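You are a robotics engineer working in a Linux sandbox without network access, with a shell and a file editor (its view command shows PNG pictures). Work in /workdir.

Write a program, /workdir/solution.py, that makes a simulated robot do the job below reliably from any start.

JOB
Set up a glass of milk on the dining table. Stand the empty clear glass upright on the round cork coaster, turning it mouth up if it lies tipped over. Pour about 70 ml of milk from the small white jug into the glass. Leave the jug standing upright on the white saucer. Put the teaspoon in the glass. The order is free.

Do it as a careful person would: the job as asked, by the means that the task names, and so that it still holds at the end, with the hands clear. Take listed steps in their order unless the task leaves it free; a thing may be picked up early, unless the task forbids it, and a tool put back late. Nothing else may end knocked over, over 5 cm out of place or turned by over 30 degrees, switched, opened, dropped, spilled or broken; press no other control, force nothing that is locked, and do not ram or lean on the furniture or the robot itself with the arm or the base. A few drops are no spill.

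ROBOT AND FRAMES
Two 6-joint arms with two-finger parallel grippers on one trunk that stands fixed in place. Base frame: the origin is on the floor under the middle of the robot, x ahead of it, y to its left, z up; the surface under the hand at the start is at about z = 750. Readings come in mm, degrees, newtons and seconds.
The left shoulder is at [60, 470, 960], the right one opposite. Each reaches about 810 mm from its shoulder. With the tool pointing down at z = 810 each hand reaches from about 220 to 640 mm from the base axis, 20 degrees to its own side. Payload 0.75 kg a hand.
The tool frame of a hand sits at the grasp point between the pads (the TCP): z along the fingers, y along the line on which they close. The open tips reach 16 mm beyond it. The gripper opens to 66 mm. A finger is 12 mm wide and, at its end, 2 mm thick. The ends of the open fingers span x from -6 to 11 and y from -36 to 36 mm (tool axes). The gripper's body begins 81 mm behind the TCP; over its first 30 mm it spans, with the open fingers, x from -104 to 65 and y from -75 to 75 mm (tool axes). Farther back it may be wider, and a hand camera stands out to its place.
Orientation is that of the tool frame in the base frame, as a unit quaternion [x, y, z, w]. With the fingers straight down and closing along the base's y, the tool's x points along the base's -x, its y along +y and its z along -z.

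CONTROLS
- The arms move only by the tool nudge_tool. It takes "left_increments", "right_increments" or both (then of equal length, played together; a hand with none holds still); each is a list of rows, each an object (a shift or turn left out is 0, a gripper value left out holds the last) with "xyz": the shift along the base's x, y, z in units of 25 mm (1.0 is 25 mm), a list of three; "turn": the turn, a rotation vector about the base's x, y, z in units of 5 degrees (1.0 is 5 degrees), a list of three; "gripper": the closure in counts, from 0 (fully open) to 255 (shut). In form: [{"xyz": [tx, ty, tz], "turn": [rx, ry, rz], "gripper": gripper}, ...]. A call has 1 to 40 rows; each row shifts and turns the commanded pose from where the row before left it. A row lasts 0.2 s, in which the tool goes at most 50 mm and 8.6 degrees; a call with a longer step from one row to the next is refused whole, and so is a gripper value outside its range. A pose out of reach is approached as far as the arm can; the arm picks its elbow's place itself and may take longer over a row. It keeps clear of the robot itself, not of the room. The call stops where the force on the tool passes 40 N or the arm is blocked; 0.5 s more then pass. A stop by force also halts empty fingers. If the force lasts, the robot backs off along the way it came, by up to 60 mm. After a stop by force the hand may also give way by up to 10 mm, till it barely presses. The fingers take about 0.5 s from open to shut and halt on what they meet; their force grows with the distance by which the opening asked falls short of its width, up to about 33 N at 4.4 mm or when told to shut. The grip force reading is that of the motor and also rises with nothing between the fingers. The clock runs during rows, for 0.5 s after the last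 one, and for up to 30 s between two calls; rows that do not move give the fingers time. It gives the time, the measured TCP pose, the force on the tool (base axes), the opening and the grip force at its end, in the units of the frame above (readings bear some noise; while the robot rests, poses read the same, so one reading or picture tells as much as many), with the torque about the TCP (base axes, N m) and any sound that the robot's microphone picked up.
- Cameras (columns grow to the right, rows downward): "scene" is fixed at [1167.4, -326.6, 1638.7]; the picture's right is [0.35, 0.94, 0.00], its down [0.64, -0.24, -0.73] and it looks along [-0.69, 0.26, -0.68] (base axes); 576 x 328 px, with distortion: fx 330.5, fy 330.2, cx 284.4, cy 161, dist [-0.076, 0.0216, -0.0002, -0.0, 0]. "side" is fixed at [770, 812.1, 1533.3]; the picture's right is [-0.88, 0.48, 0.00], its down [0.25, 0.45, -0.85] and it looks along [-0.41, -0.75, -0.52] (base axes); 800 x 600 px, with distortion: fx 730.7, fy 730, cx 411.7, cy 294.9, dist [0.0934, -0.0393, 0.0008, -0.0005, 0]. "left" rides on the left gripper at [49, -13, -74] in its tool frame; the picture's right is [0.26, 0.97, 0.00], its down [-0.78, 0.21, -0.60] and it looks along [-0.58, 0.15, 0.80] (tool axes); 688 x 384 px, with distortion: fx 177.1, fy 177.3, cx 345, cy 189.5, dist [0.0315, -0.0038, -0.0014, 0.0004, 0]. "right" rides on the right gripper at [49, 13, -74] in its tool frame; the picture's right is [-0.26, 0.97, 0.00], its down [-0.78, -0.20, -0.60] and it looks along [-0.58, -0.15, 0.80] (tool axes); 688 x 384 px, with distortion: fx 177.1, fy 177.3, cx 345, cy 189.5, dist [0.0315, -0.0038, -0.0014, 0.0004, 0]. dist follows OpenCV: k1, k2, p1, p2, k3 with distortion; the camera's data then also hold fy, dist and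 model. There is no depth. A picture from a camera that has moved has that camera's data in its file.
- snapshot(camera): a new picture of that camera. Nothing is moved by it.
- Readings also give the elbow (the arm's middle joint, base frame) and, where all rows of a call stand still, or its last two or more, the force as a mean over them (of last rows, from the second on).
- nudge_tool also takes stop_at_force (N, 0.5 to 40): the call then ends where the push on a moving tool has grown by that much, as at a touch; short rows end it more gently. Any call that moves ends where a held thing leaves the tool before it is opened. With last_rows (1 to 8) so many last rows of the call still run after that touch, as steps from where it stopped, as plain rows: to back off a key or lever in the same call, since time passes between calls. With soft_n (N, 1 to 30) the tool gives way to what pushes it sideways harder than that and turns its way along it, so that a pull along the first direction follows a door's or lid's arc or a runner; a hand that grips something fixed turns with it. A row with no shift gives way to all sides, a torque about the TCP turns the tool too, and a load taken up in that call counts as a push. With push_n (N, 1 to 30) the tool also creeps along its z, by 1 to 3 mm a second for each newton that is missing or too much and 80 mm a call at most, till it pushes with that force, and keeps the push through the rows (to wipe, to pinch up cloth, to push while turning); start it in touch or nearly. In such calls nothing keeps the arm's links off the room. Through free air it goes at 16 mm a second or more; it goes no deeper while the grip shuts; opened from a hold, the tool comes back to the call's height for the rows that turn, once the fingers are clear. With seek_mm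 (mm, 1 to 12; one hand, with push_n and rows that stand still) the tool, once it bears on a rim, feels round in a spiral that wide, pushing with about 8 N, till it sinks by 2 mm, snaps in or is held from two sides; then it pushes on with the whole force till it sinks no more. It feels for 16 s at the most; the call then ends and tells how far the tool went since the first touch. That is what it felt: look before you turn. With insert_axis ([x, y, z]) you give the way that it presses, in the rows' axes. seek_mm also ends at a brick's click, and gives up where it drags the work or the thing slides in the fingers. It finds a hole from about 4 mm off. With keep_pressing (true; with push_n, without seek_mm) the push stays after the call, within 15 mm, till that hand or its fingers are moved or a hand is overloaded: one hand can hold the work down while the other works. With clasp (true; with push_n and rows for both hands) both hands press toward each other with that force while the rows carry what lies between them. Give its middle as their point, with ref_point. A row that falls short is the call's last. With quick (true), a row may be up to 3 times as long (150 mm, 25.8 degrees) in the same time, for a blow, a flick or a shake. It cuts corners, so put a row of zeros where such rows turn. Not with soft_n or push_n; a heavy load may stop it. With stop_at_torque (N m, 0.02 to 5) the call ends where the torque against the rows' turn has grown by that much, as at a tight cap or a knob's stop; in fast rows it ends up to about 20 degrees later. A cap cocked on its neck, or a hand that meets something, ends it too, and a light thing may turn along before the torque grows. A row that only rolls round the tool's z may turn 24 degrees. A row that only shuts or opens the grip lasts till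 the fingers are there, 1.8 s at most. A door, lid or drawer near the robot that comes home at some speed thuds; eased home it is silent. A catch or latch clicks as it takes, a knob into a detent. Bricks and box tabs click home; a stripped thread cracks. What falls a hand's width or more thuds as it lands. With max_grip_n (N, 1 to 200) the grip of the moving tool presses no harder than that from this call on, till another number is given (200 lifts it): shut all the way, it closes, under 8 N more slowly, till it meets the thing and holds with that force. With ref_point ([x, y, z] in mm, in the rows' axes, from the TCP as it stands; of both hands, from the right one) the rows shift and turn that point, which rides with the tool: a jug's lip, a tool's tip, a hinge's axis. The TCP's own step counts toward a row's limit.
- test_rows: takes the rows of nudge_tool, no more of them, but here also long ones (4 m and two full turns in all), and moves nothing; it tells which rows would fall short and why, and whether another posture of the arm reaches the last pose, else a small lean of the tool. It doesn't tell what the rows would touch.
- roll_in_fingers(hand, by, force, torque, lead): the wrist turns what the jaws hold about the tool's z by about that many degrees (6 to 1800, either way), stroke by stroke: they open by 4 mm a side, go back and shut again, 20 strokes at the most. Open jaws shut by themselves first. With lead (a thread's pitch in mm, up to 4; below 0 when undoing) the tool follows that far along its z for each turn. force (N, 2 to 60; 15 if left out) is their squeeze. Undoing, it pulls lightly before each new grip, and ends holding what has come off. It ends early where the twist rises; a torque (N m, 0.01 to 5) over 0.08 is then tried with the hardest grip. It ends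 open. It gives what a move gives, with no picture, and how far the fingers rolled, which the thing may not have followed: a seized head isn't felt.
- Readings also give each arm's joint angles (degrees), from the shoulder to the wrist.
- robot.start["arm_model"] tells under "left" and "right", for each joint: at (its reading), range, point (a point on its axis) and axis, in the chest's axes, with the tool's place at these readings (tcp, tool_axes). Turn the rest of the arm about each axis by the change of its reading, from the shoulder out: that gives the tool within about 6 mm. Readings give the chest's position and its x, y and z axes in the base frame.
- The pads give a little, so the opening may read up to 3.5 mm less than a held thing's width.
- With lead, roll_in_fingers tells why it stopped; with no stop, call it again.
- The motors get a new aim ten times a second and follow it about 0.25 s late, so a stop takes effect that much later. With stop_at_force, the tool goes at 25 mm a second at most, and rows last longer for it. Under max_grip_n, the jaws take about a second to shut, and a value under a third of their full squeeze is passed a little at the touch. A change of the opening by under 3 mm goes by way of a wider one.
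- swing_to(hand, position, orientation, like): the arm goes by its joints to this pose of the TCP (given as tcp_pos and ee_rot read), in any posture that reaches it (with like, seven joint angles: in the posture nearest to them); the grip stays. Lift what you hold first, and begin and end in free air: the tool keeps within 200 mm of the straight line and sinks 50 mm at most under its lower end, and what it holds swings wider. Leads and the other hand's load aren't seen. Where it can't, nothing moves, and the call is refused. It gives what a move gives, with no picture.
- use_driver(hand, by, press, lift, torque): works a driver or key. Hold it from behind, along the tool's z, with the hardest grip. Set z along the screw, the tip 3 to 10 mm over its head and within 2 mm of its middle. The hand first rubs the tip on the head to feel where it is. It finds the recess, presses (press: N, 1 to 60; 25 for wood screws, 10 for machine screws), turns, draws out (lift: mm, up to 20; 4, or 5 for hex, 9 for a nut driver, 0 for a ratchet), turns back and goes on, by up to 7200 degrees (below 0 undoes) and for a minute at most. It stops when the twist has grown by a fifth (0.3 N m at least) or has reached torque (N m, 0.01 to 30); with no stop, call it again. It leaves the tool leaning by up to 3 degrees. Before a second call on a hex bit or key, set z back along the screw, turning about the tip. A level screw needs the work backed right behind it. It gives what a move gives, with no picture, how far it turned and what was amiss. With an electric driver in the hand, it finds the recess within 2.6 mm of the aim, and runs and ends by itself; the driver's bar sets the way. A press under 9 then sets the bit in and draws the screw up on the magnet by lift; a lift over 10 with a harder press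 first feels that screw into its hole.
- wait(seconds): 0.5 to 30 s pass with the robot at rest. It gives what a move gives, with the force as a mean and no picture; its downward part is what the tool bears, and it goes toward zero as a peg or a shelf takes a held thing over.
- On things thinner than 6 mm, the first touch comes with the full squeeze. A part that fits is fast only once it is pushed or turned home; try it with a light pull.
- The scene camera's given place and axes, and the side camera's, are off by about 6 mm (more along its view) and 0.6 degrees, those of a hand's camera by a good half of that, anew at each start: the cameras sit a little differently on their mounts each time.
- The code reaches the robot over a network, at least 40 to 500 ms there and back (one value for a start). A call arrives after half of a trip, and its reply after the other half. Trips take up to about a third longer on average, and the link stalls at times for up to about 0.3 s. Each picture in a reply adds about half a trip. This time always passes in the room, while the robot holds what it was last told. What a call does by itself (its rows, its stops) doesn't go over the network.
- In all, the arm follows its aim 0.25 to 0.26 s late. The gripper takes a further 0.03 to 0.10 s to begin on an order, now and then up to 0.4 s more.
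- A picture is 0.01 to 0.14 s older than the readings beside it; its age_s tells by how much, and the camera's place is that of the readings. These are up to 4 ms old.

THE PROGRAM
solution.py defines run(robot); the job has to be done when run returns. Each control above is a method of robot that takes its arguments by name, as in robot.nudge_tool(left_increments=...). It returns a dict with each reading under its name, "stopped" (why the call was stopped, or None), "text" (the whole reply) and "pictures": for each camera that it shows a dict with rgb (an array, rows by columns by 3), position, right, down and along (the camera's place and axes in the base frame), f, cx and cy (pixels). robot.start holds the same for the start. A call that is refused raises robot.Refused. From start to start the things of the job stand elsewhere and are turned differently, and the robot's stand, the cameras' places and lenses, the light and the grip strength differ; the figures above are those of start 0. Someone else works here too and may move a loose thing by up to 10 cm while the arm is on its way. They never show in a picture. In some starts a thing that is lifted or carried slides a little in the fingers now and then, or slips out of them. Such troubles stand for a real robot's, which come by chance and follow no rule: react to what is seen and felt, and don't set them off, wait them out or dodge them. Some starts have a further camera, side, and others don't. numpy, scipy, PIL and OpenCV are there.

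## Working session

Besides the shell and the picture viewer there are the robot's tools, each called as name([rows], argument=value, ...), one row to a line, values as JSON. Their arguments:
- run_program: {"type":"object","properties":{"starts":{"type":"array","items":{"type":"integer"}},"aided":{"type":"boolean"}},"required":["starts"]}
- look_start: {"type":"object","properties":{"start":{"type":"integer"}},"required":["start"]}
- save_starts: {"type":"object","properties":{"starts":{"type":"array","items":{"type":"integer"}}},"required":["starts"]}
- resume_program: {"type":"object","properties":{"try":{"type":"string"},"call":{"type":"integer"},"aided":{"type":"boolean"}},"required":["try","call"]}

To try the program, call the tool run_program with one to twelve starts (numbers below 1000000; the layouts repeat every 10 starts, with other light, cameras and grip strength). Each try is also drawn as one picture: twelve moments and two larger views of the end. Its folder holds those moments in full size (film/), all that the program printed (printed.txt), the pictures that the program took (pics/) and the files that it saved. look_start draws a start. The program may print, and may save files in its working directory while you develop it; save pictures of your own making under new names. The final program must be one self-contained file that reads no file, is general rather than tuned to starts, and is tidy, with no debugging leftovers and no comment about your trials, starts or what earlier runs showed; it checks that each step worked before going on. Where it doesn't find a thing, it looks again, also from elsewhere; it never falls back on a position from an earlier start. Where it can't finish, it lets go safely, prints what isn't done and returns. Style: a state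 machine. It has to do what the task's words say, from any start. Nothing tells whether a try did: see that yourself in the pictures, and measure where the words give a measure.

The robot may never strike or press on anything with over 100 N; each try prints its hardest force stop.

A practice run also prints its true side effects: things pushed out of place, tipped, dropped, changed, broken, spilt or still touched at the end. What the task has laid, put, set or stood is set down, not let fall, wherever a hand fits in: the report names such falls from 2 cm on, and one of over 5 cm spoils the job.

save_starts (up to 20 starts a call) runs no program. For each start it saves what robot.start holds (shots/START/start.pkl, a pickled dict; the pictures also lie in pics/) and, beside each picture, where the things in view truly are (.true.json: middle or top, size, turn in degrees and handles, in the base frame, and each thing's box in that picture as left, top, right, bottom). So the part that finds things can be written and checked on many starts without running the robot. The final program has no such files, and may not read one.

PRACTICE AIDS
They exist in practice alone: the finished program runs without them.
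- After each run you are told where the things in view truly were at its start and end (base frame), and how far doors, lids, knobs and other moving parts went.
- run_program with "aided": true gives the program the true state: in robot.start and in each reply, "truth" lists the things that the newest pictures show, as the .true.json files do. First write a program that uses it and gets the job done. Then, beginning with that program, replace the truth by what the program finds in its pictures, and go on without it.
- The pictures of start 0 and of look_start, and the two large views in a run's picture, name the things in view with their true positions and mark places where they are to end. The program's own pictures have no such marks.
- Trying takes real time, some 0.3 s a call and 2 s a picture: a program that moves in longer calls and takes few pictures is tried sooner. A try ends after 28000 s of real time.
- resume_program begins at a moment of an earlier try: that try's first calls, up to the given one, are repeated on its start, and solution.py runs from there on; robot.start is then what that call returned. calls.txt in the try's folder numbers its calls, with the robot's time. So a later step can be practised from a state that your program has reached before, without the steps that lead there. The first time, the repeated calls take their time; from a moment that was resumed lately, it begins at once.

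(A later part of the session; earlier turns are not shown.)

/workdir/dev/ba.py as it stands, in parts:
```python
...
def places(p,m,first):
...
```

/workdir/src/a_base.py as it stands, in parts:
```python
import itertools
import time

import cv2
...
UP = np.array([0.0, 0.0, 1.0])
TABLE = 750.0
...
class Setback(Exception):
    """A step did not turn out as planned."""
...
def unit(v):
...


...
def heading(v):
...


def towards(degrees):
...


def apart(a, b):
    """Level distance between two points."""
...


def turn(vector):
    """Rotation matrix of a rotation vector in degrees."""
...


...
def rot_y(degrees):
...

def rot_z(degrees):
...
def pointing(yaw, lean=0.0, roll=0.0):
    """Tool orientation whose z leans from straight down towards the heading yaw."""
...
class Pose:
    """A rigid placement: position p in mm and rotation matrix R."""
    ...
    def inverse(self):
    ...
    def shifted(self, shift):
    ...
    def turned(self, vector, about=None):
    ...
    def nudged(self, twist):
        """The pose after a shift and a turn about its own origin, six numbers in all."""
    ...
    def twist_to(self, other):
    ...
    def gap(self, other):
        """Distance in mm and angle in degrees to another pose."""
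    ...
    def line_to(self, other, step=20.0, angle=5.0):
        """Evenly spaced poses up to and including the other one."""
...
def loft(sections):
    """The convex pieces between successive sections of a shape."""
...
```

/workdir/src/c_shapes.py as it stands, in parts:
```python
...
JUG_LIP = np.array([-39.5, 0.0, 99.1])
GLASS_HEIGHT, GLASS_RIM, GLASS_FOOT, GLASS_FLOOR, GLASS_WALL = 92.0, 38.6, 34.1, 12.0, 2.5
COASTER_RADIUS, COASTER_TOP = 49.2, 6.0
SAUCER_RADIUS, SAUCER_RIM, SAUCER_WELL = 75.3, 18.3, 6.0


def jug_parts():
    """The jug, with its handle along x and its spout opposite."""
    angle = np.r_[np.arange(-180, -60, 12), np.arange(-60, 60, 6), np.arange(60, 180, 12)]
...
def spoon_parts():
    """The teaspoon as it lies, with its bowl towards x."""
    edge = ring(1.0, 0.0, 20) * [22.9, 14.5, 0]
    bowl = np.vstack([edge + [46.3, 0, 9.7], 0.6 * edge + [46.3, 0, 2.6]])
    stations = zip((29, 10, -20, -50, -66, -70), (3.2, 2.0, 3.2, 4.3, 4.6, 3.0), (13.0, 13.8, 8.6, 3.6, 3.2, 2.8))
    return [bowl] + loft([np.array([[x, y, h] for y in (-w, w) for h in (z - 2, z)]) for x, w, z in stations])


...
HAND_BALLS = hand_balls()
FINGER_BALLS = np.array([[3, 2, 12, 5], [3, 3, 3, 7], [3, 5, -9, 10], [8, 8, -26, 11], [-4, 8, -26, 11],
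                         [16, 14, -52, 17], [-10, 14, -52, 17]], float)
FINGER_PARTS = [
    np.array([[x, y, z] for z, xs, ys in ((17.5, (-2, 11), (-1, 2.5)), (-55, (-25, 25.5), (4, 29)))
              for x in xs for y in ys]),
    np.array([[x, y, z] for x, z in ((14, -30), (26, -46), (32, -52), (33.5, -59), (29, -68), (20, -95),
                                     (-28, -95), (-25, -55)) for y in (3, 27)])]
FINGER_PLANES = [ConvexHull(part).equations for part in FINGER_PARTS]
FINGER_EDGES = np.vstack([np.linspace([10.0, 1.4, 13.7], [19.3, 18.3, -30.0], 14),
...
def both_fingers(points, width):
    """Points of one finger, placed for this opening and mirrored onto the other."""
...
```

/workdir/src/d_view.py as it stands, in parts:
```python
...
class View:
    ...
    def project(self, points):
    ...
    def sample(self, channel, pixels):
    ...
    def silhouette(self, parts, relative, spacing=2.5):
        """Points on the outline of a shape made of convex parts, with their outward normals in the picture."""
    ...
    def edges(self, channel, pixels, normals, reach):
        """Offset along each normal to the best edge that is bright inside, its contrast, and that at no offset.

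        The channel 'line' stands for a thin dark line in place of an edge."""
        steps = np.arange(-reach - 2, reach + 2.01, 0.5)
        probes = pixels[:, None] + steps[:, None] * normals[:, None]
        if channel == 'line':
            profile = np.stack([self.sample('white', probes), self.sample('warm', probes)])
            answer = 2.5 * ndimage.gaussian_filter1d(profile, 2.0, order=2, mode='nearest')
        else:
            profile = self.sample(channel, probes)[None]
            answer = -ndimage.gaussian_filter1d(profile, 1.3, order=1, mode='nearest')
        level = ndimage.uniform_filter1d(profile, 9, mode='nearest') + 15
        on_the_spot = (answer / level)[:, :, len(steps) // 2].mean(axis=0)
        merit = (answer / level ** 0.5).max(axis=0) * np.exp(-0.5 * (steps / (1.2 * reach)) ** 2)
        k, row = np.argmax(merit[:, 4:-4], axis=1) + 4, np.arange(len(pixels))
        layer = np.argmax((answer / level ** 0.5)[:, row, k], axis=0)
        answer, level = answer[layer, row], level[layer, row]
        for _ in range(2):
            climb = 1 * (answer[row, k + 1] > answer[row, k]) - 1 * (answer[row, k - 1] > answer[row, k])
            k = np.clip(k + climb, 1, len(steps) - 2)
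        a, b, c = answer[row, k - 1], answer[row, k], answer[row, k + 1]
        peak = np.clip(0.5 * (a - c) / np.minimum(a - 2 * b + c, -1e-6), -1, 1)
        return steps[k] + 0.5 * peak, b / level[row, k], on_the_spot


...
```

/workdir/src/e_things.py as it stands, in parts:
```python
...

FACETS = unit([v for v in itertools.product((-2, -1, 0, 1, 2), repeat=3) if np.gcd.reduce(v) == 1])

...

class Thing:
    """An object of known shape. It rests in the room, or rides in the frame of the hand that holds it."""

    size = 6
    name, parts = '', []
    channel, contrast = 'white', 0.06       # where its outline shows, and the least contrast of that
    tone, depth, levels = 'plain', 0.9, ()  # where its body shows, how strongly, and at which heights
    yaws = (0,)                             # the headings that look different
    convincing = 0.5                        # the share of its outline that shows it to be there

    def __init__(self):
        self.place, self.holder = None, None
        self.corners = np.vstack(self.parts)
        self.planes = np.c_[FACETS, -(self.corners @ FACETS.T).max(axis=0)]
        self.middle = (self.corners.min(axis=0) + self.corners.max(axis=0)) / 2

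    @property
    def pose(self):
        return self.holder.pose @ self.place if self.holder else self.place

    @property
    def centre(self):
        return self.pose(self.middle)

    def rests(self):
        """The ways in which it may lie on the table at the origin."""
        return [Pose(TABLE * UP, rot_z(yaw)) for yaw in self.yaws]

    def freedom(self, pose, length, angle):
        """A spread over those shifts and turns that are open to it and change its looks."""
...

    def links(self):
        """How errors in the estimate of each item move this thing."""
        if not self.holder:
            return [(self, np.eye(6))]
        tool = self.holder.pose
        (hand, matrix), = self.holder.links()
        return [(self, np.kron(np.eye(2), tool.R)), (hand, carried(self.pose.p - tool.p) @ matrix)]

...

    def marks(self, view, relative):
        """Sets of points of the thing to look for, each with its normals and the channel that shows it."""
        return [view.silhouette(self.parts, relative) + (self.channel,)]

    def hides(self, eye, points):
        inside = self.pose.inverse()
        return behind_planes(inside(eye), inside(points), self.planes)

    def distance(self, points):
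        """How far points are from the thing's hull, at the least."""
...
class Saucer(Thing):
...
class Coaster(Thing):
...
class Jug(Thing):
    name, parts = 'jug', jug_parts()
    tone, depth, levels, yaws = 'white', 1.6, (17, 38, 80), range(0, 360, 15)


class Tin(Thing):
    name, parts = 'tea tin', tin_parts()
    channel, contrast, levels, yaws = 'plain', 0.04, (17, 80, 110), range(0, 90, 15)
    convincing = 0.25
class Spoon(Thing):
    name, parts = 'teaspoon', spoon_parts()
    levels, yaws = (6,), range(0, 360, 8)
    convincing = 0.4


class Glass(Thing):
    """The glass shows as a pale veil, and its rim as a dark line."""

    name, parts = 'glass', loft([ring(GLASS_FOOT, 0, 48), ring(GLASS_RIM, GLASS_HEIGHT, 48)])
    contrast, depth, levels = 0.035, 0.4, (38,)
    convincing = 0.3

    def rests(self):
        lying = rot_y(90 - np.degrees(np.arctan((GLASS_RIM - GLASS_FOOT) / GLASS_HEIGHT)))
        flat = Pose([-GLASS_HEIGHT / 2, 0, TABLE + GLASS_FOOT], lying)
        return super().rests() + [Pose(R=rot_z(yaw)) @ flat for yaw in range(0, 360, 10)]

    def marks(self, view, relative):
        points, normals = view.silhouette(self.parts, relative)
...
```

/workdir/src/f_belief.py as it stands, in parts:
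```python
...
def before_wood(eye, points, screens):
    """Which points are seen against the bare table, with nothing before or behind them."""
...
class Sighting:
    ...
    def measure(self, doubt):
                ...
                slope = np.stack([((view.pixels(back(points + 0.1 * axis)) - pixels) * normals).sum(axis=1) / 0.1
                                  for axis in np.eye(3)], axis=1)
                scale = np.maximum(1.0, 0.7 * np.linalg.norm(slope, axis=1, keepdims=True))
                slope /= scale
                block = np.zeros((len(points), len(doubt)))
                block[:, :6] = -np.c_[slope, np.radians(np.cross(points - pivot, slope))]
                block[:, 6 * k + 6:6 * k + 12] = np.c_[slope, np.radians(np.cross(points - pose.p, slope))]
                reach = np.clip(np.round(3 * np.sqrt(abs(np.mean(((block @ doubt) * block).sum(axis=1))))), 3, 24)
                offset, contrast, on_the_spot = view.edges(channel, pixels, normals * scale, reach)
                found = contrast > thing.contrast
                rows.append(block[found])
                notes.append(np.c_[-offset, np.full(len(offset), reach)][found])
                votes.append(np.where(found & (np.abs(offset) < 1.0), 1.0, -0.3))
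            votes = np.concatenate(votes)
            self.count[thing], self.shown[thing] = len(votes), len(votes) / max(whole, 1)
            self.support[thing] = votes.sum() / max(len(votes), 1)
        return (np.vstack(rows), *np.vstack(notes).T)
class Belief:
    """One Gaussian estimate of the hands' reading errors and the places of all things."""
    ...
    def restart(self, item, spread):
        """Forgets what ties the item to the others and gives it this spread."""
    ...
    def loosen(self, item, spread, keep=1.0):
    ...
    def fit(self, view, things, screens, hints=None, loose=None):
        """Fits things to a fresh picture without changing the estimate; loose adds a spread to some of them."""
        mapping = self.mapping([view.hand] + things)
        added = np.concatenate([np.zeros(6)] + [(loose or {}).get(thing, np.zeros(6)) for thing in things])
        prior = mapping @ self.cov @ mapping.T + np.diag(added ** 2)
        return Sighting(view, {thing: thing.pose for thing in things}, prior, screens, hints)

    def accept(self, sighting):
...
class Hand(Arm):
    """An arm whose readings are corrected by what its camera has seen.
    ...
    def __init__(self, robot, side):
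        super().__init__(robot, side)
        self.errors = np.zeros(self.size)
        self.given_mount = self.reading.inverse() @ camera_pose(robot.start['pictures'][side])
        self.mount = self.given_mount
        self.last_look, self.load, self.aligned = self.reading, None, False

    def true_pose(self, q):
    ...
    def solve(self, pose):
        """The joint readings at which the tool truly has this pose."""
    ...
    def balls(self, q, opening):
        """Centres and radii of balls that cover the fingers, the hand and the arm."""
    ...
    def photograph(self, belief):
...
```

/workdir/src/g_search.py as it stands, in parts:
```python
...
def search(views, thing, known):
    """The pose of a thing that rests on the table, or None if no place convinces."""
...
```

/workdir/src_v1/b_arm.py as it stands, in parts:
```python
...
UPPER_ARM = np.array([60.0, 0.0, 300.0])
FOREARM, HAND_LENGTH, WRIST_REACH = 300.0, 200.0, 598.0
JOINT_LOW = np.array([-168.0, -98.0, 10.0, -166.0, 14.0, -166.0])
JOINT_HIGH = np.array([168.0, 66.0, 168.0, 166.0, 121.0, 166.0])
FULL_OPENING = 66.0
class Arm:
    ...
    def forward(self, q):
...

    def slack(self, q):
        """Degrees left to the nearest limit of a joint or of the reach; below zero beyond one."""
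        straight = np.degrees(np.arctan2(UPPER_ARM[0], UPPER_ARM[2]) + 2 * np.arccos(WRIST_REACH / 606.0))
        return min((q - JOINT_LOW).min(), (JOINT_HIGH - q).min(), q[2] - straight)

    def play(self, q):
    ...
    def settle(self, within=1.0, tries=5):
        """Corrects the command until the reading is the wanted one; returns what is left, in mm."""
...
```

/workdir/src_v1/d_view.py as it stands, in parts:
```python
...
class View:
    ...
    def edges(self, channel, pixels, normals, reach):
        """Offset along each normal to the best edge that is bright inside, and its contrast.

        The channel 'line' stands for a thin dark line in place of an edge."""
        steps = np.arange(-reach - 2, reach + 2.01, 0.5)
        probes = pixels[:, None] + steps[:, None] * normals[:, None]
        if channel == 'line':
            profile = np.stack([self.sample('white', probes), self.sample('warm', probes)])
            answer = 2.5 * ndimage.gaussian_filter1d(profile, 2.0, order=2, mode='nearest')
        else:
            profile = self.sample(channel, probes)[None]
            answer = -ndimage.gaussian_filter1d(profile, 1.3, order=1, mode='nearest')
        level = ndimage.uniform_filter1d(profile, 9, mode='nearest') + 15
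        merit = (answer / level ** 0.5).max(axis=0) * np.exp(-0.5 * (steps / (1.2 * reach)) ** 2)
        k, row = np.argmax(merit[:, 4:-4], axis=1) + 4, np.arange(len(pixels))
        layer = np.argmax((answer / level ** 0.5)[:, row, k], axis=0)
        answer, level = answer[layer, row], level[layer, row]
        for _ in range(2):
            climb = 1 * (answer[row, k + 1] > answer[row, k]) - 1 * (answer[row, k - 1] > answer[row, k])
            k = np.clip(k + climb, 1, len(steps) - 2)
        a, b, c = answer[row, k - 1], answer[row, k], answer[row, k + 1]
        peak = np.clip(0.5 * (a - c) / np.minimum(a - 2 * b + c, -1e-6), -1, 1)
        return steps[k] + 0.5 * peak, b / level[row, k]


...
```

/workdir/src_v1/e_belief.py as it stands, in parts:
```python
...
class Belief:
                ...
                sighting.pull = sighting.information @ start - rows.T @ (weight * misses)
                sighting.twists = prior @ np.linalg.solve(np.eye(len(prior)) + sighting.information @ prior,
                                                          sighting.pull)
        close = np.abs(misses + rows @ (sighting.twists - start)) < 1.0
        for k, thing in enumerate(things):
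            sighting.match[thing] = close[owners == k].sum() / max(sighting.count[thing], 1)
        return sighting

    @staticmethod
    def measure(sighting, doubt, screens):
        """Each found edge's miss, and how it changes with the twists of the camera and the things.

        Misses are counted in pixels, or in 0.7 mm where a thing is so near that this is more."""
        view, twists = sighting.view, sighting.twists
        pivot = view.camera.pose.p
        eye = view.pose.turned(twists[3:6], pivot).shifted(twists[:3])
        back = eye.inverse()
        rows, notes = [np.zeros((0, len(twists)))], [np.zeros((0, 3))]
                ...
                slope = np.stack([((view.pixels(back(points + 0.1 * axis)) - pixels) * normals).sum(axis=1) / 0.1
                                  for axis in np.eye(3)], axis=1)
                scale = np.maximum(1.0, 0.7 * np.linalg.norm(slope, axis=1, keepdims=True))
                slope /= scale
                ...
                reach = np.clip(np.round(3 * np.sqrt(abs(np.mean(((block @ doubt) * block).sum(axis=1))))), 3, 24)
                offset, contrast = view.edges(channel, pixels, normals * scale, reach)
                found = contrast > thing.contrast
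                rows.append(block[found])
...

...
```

```bash
cd /workdir && python - <<'E'
def sub(f,*pairs):
    s=open(f).read()
    for a,b in zip(pairs[::2],pairs[1::2]):
        assert a in s,(f,a); s=s.replace(a,b)
    open(f,'w').write(s)
sub('src/a_base.py',"import itertools\nimport time\n","import contextlib\nimport itertools\nfrom collections import namedtuple\n")
sub('src/b_arm.py',"FOREARM, HAND_LENGTH, WRIST_REACH = 300.0, 200.0, 598.0\nJOINT_LOW = np.array([-168.0, -98.0, 10.0, -166.0, 14.0, -166.0])",
 "FOREARM, HAND_LENGTH = 300.0, 200.0\nJOINT_LOW = np.array([-168.0, -98.0, 36.0, -166.0, 14.0, -166.0])     # friction swamps the force of a straighter arm",
 '''        """Degrees left to the nearest limit of a joint or of the reach; below zero beyond one."""
        straight = np.degrees(np.arctan2(UPPER_ARM[0], UPPER_ARM[2]) + 2 * np.arccos(WRIST_REACH / 606.0))
        return min((q - JOINT_LOW).min(), (JOINT_HIGH - q).min(), q[2] - straight)
''','''        """Degrees left to the nearest limit of a joint; below zero beyond one."""
        return min((q - JOINT_LOW).min(), (JOINT_HIGH - q).min())
''',"    def slack(self, q):","    @staticmethod\n    def slack(q):")
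sub('src/c_shapes.py',"92.0, 38.6, 34.1, 12.0, 2.5","92.0, 38.6, 34.1, 8.0, 2.5",
 "    stations = zip((29, 10, -20, -50, -66, -70), (3.2, 2.0, 3.2, 4.3, 4.6, 3.0), (13.0, 13.8, 8.6, 3.6, 3.2, 2.8))\n    return [bowl] + loft([np.array([[x, y, h] for y in (-w, w) for h in (z - 2, z)]) for x, w, z in stations])",
 "    return [bowl] + loft([np.array([[x, y, h] for y in (-w, w) for h in (z - 2, z)]) for x, w, z in SPOON_HANDLE])",
 "SAUCER_RADIUS, SAUCER_RIM, SAUCER_WELL = 75.3, 18.3, 6.0\n",
 "SAUCER_RADIUS, SAUCER_RIM, SAUCER_WELL = 75.3, 18.3, 6.0\nSPOON_HANDLE = np.array([[-70, 3.0, 2.8], [-66, 4.6, 3.2], [-50, 4.3, 3.6], [-20, 3.2, 8.6], [10, 2.0, 13.8],\n                         [29, 3.2, 13.0]])     # place along the spoon, half the width, height\nSPOON_TIP = np.array([69.2, 0.0, 9.7])\n",
 "FINGER_PLANES =","FINGER_TIP = np.array([3.0, 0.0, 16.0])\nFINGER_PLANES =")
sub('src/d_view.py',"its contrast, and that at no offset.","and its contrast.","        on_the_spot = (answer / level)[:, :, len(steps) // 2].mean(axis=0)\n","",", b / level[row, k], on_the_spot",", b / level[row, k]")
sub('src/f_belief.py',"offset, contrast, on_the_spot =","offset, contrast =",
 "        added = np.concatenate([np.zeros(6)] + [(loose or {}).get(thing, np.zeros(6)) for thing in things])",
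 "        added = np.concatenate([(loose or {}).get(item, np.zeros(6)) for item in [view.hand] + things])",
 "loose adds a spread to some of them.","loose adds spreads to some items.",
 "        self.last_look, self.load, self.aligned = self.reading, None, False\n","        self.last_look, self.aligned = self.reading, False\n        self.load, self.way_out = None, []\n",
 '''    def links(self):
        elbow''','''    @property
    def target(self):
        return self.true_pose(self.wanted)

    def links(self):
        elbow''')
sub('src/e_things.py',"        self.place, self.holder = None, None\n","        self.place, self.holder, self.base = None, None, None\n        self.lost, self.misses = True, 0\n",
 "        self.middle = (self.corners.min(axis=0) + self.corners.max(axis=0)) / 2\n",
 """        self.middle = (self.corners.min(axis=0) + self.corners.max(axis=0)) / 2
        surface = np.vstack([np.vstack(np.linspace(*np.split(part, 2), 8)) for part in self.parts])
        self.skin = surface[np.unique(np.round(surface / 12), axis=0, return_index=True)[1]]
""",
 "FACETS = unit(","Grasp = namedtuple('Grasp', 'tool held opening depth cost')\nFACETS = unit(",
 '''class Thing:
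''','''def wall_pinch(bearing, radius, z, lean, roll):
    """The tool's pose in a vessel's frame with one finger inside the wall and one outside."""
    R = pointing(bearing + 180, lean, roll)
    return Pose(radius * towards(bearing) + z * UP - R @ FINGER_TIP, R)


def wall_grasp(bearing, radius, rim, lean, hang, roll):
    """A pinch that reaches in at one lean; the vessel then hangs from it at another."""
    tool, held = (wall_pinch(bearing, radius, rim - PINCH_DEPTH, angle, roll) for angle in (lean, hang))
    return Grasp(tool, held.inverse(), 29.0, PINCH_DEPTH, 0.0)


class Thing:
''',"Grasp = namedtuple(","PINCH_DEPTH = 25.0\nGrasp = namedtuple(",
 '''    def hides(self, eye, points):''','''    def grasps(self):
        """The ways to take hold of it where it rests."""
        return []

    def hides(self, eye, points):''',
 '''(17, 38, 80), range(0, 360, 15)
''','''(17, 38, 80), range(0, 360, 15)

    def grasps(self):
        return [wall_grasp(side * bearing, 29.0, JUG_LIP[2], 5, 10, roll)._replace(cost=bearing / 40)
                for bearing in (42, 80, 120) for side in (1, -1) for roll in (90, -90)]
''',
 '''    convincing = 0.4
''','''    convincing = 0.4

    def grasps(self):
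        """Pinches across the handle with the lower fingertip on the table."""
        found, opening = [], 20.0
        for x, along, across, yaw in itertools.product((-48, -36, -10, 6), (-36, -18, 0, 18, 36),
                                                       (-26, -13, 0, 13, 26), (0, 180)):
            R = turn([across, along, 0]) @ pointing(yaw)
            height = np.interp(x, SPOON_HANDLE[:, 0], SPOON_HANDLE[:, 2])
            tool = Pose([x, 0, height] - R @ FINGER_TIP, R)
            depth = tool(both_fingers(FINGER_PARTS[0], opening))[:, 2].min() / -R[2, 2] + 1.5
            tool = tool.shifted(depth * R[:, 2])
            if depth > 3.0:
                found.append(Grasp(tool, tool.inverse(), opening, depth, abs(along) / 6 + abs(across) / 3))
        return found
''',
 '''    def marks(self, view, relative):
        points, normals = view.silhouette(self.parts, relative)
        rim''','''    def grasps(self):
        radius = GLASS_RIM - 2.2
        if self.pose.tilt > 45:
            return [wall_grasp(heading(self.pose.R[2]), radius, GLASS_HEIGHT, 17, 4, roll) for roll in (90, -90)]
        return [wall_grasp(bearing, radius, GLASS_HEIGHT, 4, 6, roll)
                for bearing in range(0, 360, 30) for roll in (90, -90)]

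    def marks(self, view, relative):
        points, normals = view.silhouette(self.parts, relative)
        rim''')
E
cat > src/h_scene.py <<'E'


# ---------------------------------------------------------------- the scene as it is known

def inner_radius(level):
    return GLASS_FOOT - GLASS_WALL + (GLASS_RIM - GLASS_FOOT) * level / GLASS_HEIGHT


def far_edges(glass, eye, levels):
    """For each level, points on the far side of a liquid's surface in the glass."""
    away = heading(glass.pose.inverse()(eye)) + 180
    arc = np.array([towards(away + angle) for angle in range(-48, 49, 4)])
    return glass.pose([inner_radius(level) * arc + level * UP for level in levels])


def milk_in(glass, view):
    """Millilitres in the glass, from the far edge of the milk's white surface."""
    levels = np.arange(0.0, 70.0, 0.25)
    pixels = view.project(far_edges(glass, view.pose.p, levels))
    white, plain = (np.median(view.sample(channel, pixels), axis=1) for channel in ('white', 'plain'))
    fall = -ndimage.gaussian_filter1d(white, 4, order=1) * (levels > GLASS_FLOOR) * (levels < 64)
    edge = np.argmax(fall * (np.minimum.accumulate(plain) > 55)[np.maximum(np.arange(len(levels)) - 16, 0)])
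    inside, outside = white[:max(edge - 12, 1)].mean(), white[edge + 16]
    if edge == 0 or inside < 1.4 * outside or inside < 70:
        return 0.0
    return np.pi * inner_radius((levels[edge] + GLASS_FLOOR) / 2) ** 2 * (levels[edge] - GLASS_FLOOR) / 1000


class Scene:
    """The hands and the things, kept up to date by looking."""

    def __init__(self, robot):
        self.hands = [Hand(robot, 'right'), Hand(robot, 'left')]
        self.things = [Saucer(), Coaster(), Jug(), Tin(), Spoon(), Glass()]
        self.saucer, self.coaster, self.jug, self.tin, self.spoon, self.glass = self.things
        self.belief = Belief(self.hands + self.things)
        for hand in self.hands:
            self.belief.restart(hand, hand.SPREAD)

    def other(self, hand):
        return self.hands[hand is self.hands[0]]

    def known(self):
        return [thing for thing in self.things if not thing.lost]

    def stands_on(self, thing, base, within):
        if thing.lost or base.lost or thing.holder:
            return False
        return thing.pose.tilt < 20 and apart(thing.pose.p, base.pose.p) < within

    def lay(self, thing, pose, length=4.0, angle=5.0):
        """Enters a thing as resting at this pose."""
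        if thing.holder:
            thing.holder.load = thing.holder = None
        thing.place, thing.lost, thing.misses = pose, False, 0
        self.belief.restart(thing, thing.freedom(pose, length, angle))
        for top, base, height in ((self.glass, self.coaster, COASTER_TOP), (self.jug, self.saucer, SAUCER_WELL)):
            if not (top.lost or top.holder or top.pose.tilt > 20):
                top.place = Pose([*top.pose.p[:2], TABLE + height * self.stands_on(top, base, 45)], top.pose.R)

    def attach(self, thing, hand):
        """Enters a thing as held where it is."""
        thing.place, thing.holder, hand.load = hand.pose.inverse() @ thing.pose, hand, thing
        self.belief.restart(thing, thing.freedom(thing.pose, 3, 7))

    def lose(self, thing):
        if thing.holder:
            self.lay(thing, thing.pose)
        thing.lost = True

    def look(self, hand):
        """Corrects the estimate by a new picture. Returns the view and the things that it shows in their places."""
        view = hand.photograph(self.belief)
        if not hand.aligned and not self.align(view):
            return view, []
        things, screens = self.known(), self.known() + [self.other(hand)]
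        things = [thing for thing in things if thing.base is not self.glass]
        for thing in things:
            if thing.holder:
                self.belief.loosen(thing, thing.freedom(thing.pose, 1.5, 2.5))
        sighting = self.belief.fit(view, things, screens)
        if self.weak(sighting):
            sighting = self.refit(sighting)
        self.belief.accept(sighting)
        seen = [thing for thing in sighting.things if sighting.count[thing] >= 20 and thing not in self.weak(sighting)]
        for thing in seen:
            thing.misses = 0
        return view, seen

    @staticmethod
    def weak(sighting):
        return [t for t in sighting.things if sighting.count[t] >= 20 and sighting.support[t] < t.convincing]

    def refit(self, sighting):
        """Tries whether the hand is off or things have shifted a little, and leaves out those that are gone."""
        view, screens, things = sighting.view, sighting.screens, list(sighting.things)
        retry = self.belief.fit(view, things, screens, loose={view.hand: 3 * Hand.PASSING})
        if len(self.weak(retry)) + 1 < len(self.weak(sighting)):
            self.belief.loosen(view.hand, np.r_[np.zeros(12), 3 * Hand.PASSING])
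            sighting = retry
        sound = [thing for thing in things if thing not in self.weak(sighting)]
        for thing in self.weak(sighting):
            spread = thing.freedom(thing.pose, 9, 12)
            retry = self.belief.fit(view, sound + [thing], screens, loose={thing: spread})
            if retry.count[thing] >= 30 and retry.support[thing] > max(thing.convincing, sighting.support[thing]) + 0.2:
                self.belief.loosen(thing, spread)
            elif sighting.support[thing] < thing.convincing / 2:
                things.remove(thing)
                thing.misses += sighting.shown[thing] > 0.4
        return self.belief.fit(view, things, screens)

    def align(self, view):
        """Ties a hand's readings to the table by the things that one picture is enough to find."""
        hints = {thing: search([view], thing, []) for thing in (self.saucer, self.coaster, self.jug)}
        hints = {thing: pose for thing, pose in hints.items()
                 if pose and (thing.lost or apart(pose.p, thing.pose.p) < 90)}
        fresh = [thing for thing in hints if thing.lost]
        if len(fresh) < len(hints) or (hints and not self.other(view.hand).aligned):
            for thing in fresh:
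                self.lay(thing, hints[thing], 40, 10)
            self.belief.accept(self.belief.fit(view, list(hints), [], hints))
            view.hand.aligned = True
        return view.hand.aligned

    def find(self, views, things):
        for thing in things:
            pose = search(views, thing, self.known()) if thing.lost and views else None
            if pose:
                self.lay(thing, pose, 6, 6)
E
cat > src/i_plan.py <<'E'


# ---------------------------------------------------------------- planning

PLATFORM_FRONT, PLATFORM_TOP, POST_FRONT = 195.0, 805.0, 40.0
CARRY_HEIGHT, HOVER_HEIGHT = 34.0, 135.0
POUR_TILTS = (0, 20, 30, 42, 55, 68, 80)

Pick = namedtuple('Pick', 'ease hand grasp')


class Goal:
    """Where to take a held thing: its poses from the arrival to the end, relative to a base or to the room.

    The kind is 'rest', 'pour' or 'dip'; leads_on tells whether the job can go on from there."""

    def __init__(self, kind, steps, base=None, leads_on=lambda: True):
        self.kind, self.steps, self.base, self.leads_on = kind, steps, base, leads_on

    def placed(self, pose):
        return pose.shifted(self.base.pose.p) if self.base else pose

    @property
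    def poses(self):
        return [self.placed(step) for step in self.steps]


def pouring(yaw, tilt):
    """The jug's pose from the foot of the glass; its lip comes over the glass as it tilts."""
    back, above = np.interp(tilt, (0, 20, 30), (80, 58, 12)), np.interp(tilt, (0, 20, 30, 55), (38, 44, 48, 25))
    R = rot_z(yaw) @ rot_y(-tilt)
    return Pose(back * towards(yaw) + (GLASS_HEIGHT + above) * UP - R @ JUG_LIP, R)


def dipping(yaw, pitch, height):
    """The spoon's pose from the foot of the glass, with the tip of its bowl at this height."""
    R = rot_z(yaw) @ rot_y(pitch)
    return Pose(18 * towards(yaw) + height * UP - R @ SPOON_TIP, R)


def resting(point, yaw):
    pose = Pose(point, rot_z(yaw))
    return [pose.shifted(CARRY_HEIGHT * UP), pose]


@contextlib.contextmanager
def supposing(item, **values):
    """Gives an object other attributes for the time of a what-if."""
    before = {name: getattr(item, name) for name in values}
    vars(item).update(values)
    try:
        yield
    finally:
        vars(item).update(before)


def joint_line(hand, start, end):
    count = 1
    while True:
        path = np.linspace(start, end, count + 1)
        poses = [hand.forward(q) for q in path]
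        longest = max(max(np.divide(a.gap(b), (28, 6))) for a, b in zip(poses, poses[1:]))
        if longest < 1:
            return list(path[1:])
        count = max(count + 1, int(count * longest))


def joint_path(hand, poses, least=-8.0):
    """The joint readings along tool poses, or None where the arm cannot follow them."""
    path = [hand.wanted]
    for pose in poses:
        path.append(hand.solve(pose))
        if hand.slack(path[-1]) < min(least, hand.slack(path[0]) - 1) or np.abs(path[-1] - path[-2]).max() > 30:
            return None
    return path[1:]


class Planner:
    """Chooses grasps, goals and ways that the arms can follow without touching anything."""

    def __init__(self, scene):
        self.scene = scene

    def room(self, hand, q, opening, load=None, held=None, spare=(), alone=False):
        """The least distance from an arm and its load to anything else.

        Spare names things that may be touched; the fingers and the load may then touch the table as well."""
        centres, radii = hand.balls(q, opening)
        body = slice(2 * len(FINGER_BALLS), len(radii))
        if load:
            centres = np.vstack([centres, (hand.true_pose(q) @ held)(load.skin)])
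            radii = np.r_[radii, np.zeros(len(load.skin))]
        gaps = [(centres[:, 2] - TABLE - radii)[body if spare else slice(None)],
                np.maximum(centres[:, 0] - PLATFORM_FRONT, centres[:, 2] - PLATFORM_TOP) - radii,
                np.maximum(centres[:, 0] - POST_FRONT, np.abs(centres[:, 1]) - 60) - radii]
        for thing in self.scene.things:
            if thing.place and thing is not load and thing not in spare and thing.holder is not hand:
                near = np.linalg.norm(centres - thing.centre, axis=1) < 180
                gaps.append(thing.distance(centres[near]) - radii[near])
        if not alone:
            other = self.scene.other(hand)
            others, sizes = other.balls(other.q, other.width)
            gaps.append((np.linalg.norm(centres[:, None] - others, axis=2) - sizes).min(axis=1) - radii - 15)
        return np.concatenate(gaps).min()

    def is_clear(self, hand, path, margin):
        def room(q):
            return self.room(hand, q, hand.width, hand.load, hand.load and hand.load.place)
        least = min(margin, room(hand.wanted) - 2, room(path[-1]) - 2)
        return all(room(q) > least for q in path)

    def swing(self, hand, pose):
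        """A way for an empty hand by its joints, with the arm raised as far as need be."""
        start, end = hand.wanted, hand.solve(pose)
        for first, last in sorted(itertools.product((0, 12, 25, 40), repeat=2), key=sum):
            corners = [start, start - [0, first, 0, 0, 0, 0], end - [0, last, 0, 0, 0, 0], end]
            path = [q for a, b in zip(corners, corners[1:]) if (a != b).any() for q in joint_line(hand, a, b)] or [end]
            lows = [(c[:, 2] - r).min() for c, r in (hand.balls(q, hand.width) for q in [start] + path)]
            if min(lows) > min(lows[0], lows[-1], TABLE + HOVER_HEIGHT) - 8 and self.is_clear(hand, path, 30):
                return path
        raise Setback(f'there is no free way for the {hand.side} hand')

    def carry(self, hand, pose):
        """A way that takes the hand's load to this pose, as low and as short as can be."""
        load = hand.load
        middle = Pose(load.middle)
        grip = (load.place @ middle).inverse()
        start, end = hand.target @ load.place @ middle, pose @ middle
        twist = start.twist_to(end)
        across = unit(np.cross(UP, twist[:3]))
        ways = itertools.product((0, 20, 50, 100), (0, 50, -50, 100, -100, 160, -160, 230, -230), (0, 180))
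        for rise, aside, spin in sorted(ways, key=lambda way: 4 * way[0] + abs(way[1]) + way[2]):
            via = start.nudged(twist / 2).turned(spin * UP).shifted(aside * across)
            corners = [start] + [corner.shifted(rise * UP) for corner in (start, via, end)] + [end]
            poses = [p @ grip for a, b in zip(corners, corners[1:]) if sum(a.gap(b)) > 0.1 for p in a.line_to(b, 12, 4)]
            path = joint_path(hand, poses or [end @ grip], -4.0)
            if path and self.is_clear(hand, path, 16):
                return path
        raise Setback(f'there is no free way for the {load.name}')

    @staticmethod
    def approach(hand, thing, grasp):
        """The tool's poses for a grasp: high above it, just before it and at it."""
        at = thing.pose @ grasp.tool
        before = at.shifted(-(grasp.depth + 20) * at.R[:, 2])
        rise = max(TABLE + HOVER_HEIGHT - min(before(FINGER_TIP)[2], before(HAND_BALLS[:, :3])[:, 2].min() - 17), 10)
        return [before.shifted(rise * (UP + 0.2 * towards(heading(hand.shoulder - at.p)))), before, at]

    def picks(self, thing):
        """The grasps that a hand can reach, the easiest first."""
        found = []
        for grasp, hand in itertools.product(thing.grasps(), self.scene.hands):
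            if hand.load or hand.slack(hand.solve(thing.pose @ grasp.tool)) < 0:
                continue
            path = np.array([hand.solve(pose) for pose in self.approach(hand, thing, grasp)])
            slack = min(map(hand.slack, path))
            if slack > 0 and np.abs(np.diff(path, axis=0)).max() < 60:
                room = min(self.room(hand, q, grasp.opening, spare=[thing], alone=True)
                           for q in (*path, path[:2].mean(axis=0)))
                if room > 3:
                    found.append(Pick(min(slack, 1.5 * (room - 3), 25), hand, grasp))
        return sorted(found, key=lambda pick: pick.grasp.cost - pick.ease)

    def best_goal(self, hand, thing, held, goals, least, start):
        """The easiest of the goals for a thing held like this, with its ease, or None if none is easy enough."""
        grip, rated = held.inverse(), []
        for goal in goals:
            if hand.slack(hand.solve(goal.placed(goal.steps[-1]) @ grip)) < least:
                continue
            path = np.array([hand.solve(pose @ grip) for pose in goal.poses])
            slack = min(*map(hand.slack, path), 25)
            if slack >= least and np.abs(np.diff(path, axis=0)).max() < 50:
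                rated.append((np.abs(path[0] - start).sum() / 30 - slack, slack, goal, path))
        for _, slack, goal, path in sorted(rated, key=lambda entry: entry[0]):
            spare = [thing, goal.base, self.scene.coaster if goal.base is self.scene.glass else None]
            rooms = [self.room(hand, q, 20, thing, held, spare, True) for q in path]
            rooms.append(self.room(hand, path[-1], 20, spare=[thing], alone=True) + 8)
            if min(rooms) > 12 + least / 2 and goal.leads_on():
                return slack, goal
        return None

    def best_pick(self, thing, choices, least):
        """The pick that serves the first of the choices that can be served; each choice is a list of goals."""
        picks = [pick for pick in self.picks(thing) if pick.ease >= least][:16]
        for goals in choices if picks else ():
            rated = []
            for pick in picks:
                start = pick.hand.solve(thing.pose @ pick.grasp.tool)
                served = self.best_goal(pick.hand, thing, pick.grasp.held, self.suited(pick.grasp.held, goals),
                                        least, start)
                if served:
                    rated.append((min(served[0], pick.ease) - pick.grasp.cost, pick))
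            if rated:
                return max(rated, key=lambda entry: entry[0])[1]
        return None

    @staticmethod
    def suited(held, goals):
        """Milk is poured with the fingers by the jug's handle, and a spoon dipped with them near its end."""
        tip = held.inverse()(FINGER_TIP)
        fit = {'rest': True, 'pour': abs(heading(tip)) < 60, 'dip': tip[0] < -28}
        return [goal for goal in goals if fit[goal.kind]]

    def lookouts(self, hand, point, path, marks):
        """Poses from which a hand sees a point and marks(eye) while the other follows a path, the best first."""
        worker, found = self.scene.other(hand), []
        screens = [thing for thing in self.scene.known() if thing not in (self.scene.glass, self.scene.coaster)]
        for yaw, lean in itertools.product(range(0, 360, 12), (42, 52)):
            R = pointing(yaw, lean)
            pose = Pose(point - R @ [22, 0, 165], R)
            q, eye = hand.solve(pose), (pose @ hand.mount).p
            if hand.slack(q) < 2:
                continue
            rooms, views = [], []
            for q_worker in path:
                with supposing(worker, q=q_worker):
                    rooms.append(self.room(hand, q, FULL_OPENING))
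                    views.append(before_wood(eye, marks(eye), [worker] + screens).mean())
            if min(rooms) > 15:
                found.append((min(hand.slack(q), 15) + min(*rooms, 45) / 2 + 60 * min(views) + lean / 4, pose))
        return [pose for _, pose in sorted(found, key=lambda entry: -entry[0])]
E
cat > src/j_job.py <<'E'


# ---------------------------------------------------------------- the job

MILK_WANTED, MILK_MARGIN, MILK_PER_DEGREE = 70.0, 3.0, 5.4
SURVEY = ((380, 220, 1080, 30, 0), (300, 120, 1020, 30, 0), (460, 220, 1000, -30, 0), (480, 300, 1000, 60, 15),
          (300, 340, 1000, 60, 0))     # x, y on the hand's own side, z, yaw towards the middle, lean
PARKING = (300, 430, 1060, 30, 0)
MOST_SETBACKS, MOST_PICKS = 14, 16


def post(hand, x, y, z, yaw, lean):
    return Pose([x, -y * hand.sign, z], pointing(yaw * hand.sign, lean))


class Job:
    """The state machine. Each state is a method that returns the next state, or None at the end."""

    def __init__(self, robot):
        self.robot, self.scene = robot, Scene(robot)
        self.planner = Planner(self.scene)
        self.milk, self.poured = 0.0, False
        self.setbacks, self.picks, self.surveys = 0, 0, 0
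        self.pick, self.goal = None, None

    def run(self):
        state = self.calibrate
        while state:
            try:
                state = state()
            except Setback as setback:
                print(f'Setback: {setback}.')
                self.setbacks += 1
                state = self.recover if self.setbacks < MOST_SETBACKS else self.give_up
                if self.setbacks > MOST_SETBACKS + 2:
                    state = self.report

    # ---- moves

    def swing(self, hand, pose):
        hand.run(self.planner.swing(hand, pose))

    @staticmethod
    def glide(hand, pose, step=8.0, within=None):
        path = joint_path(hand, hand.target.line_to(pose, step, step / 3), -14.0)
        if not path:
            raise Setback(f'a pose is out of reach of the {hand.side} arm')
        hand.run(path)
        if within:
            hand.settle(within)

    def bring(self, hand, pose, step=5.0, within=1.5):
        """Takes the hand's load straight to a pose."""
        self.glide(hand, pose @ hand.load.place.inverse(), step, within)

    def withdraw(self, hand):
        while hand.way_out:
            self.glide(hand, hand.way_out.pop())

    def park(self, hand):
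        pose = post(hand, *PARKING)
        if not hand.load and hand.pose.gap(pose)[0] > 40:
            self.swing(hand, pose)

    def press_down(self, hand, height):
        """Lowers the tool in small steps until it is held up; height() is the gap that is thought to be left."""
        pose, bias = hand.target, hand.bias.copy()
        for _ in range(12):
            pose = pose.shifted(-3 * UP)
            hand.run([hand.solve(pose)])
            hand.bias = bias.copy()
            if (hand.pose.p[2] - pose.p[2] > 6.5 and height() < 6) or height() < -4:
                return
        raise Setback(f'the {hand.side} hand did not come down where it should')

    def watch(self, hand, *needed):
        """Looks, and stops the work if something has gone from its place or the needed things are not seen."""
        view, seen = self.scene.look(hand)
        for thing in self.scene.known():
            if not thing.holder and thing.misses >= (1 if thing in needed else 3):
                self.scene.lose(thing)
                raise Setback(f'the {thing.name} is not where it was')
        return view, seen

    @staticmethod
    def check_grip(hand):
        if hand.width < (0.6 if isinstance(hand.load, Spoon) else 1.5):
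            raise Setback(f'the {hand.load.name} is not between the fingers')

    # ---- goals

    def on_coaster(self):
        return [Goal('rest', resting(COASTER_TOP * UP, yaw), self.scene.coaster, self.can_pour_on_coaster)
                for yaw in range(0, 360, 15)]

    def on_saucer(self):
        return [Goal('rest', resting(SAUCER_WELL * UP, yaw), self.scene.saucer) for yaw in range(0, 360, 15)]

    def pours(self):
        return [Goal('pour', [pouring(yaw, tilt) for tilt in POUR_TILTS], self.scene.glass)
                for yaw in range(0, 360, 15)]

    def dips(self):
        return [Goal('dip', [dipping(yaw, pitch, z) for z in (GLASS_HEIGHT + 22, GLASS_FLOOR)], self.scene.glass)
                for yaw in range(0, 360, 15) for pitch in (65, 72)]

    def can(self, thing, goals, least=8):
        return self.planner.best_pick(thing, [goals], least) is not None

    def can_pour_on_coaster(self):
        return True
E
echo
```

```text
(no output)
```

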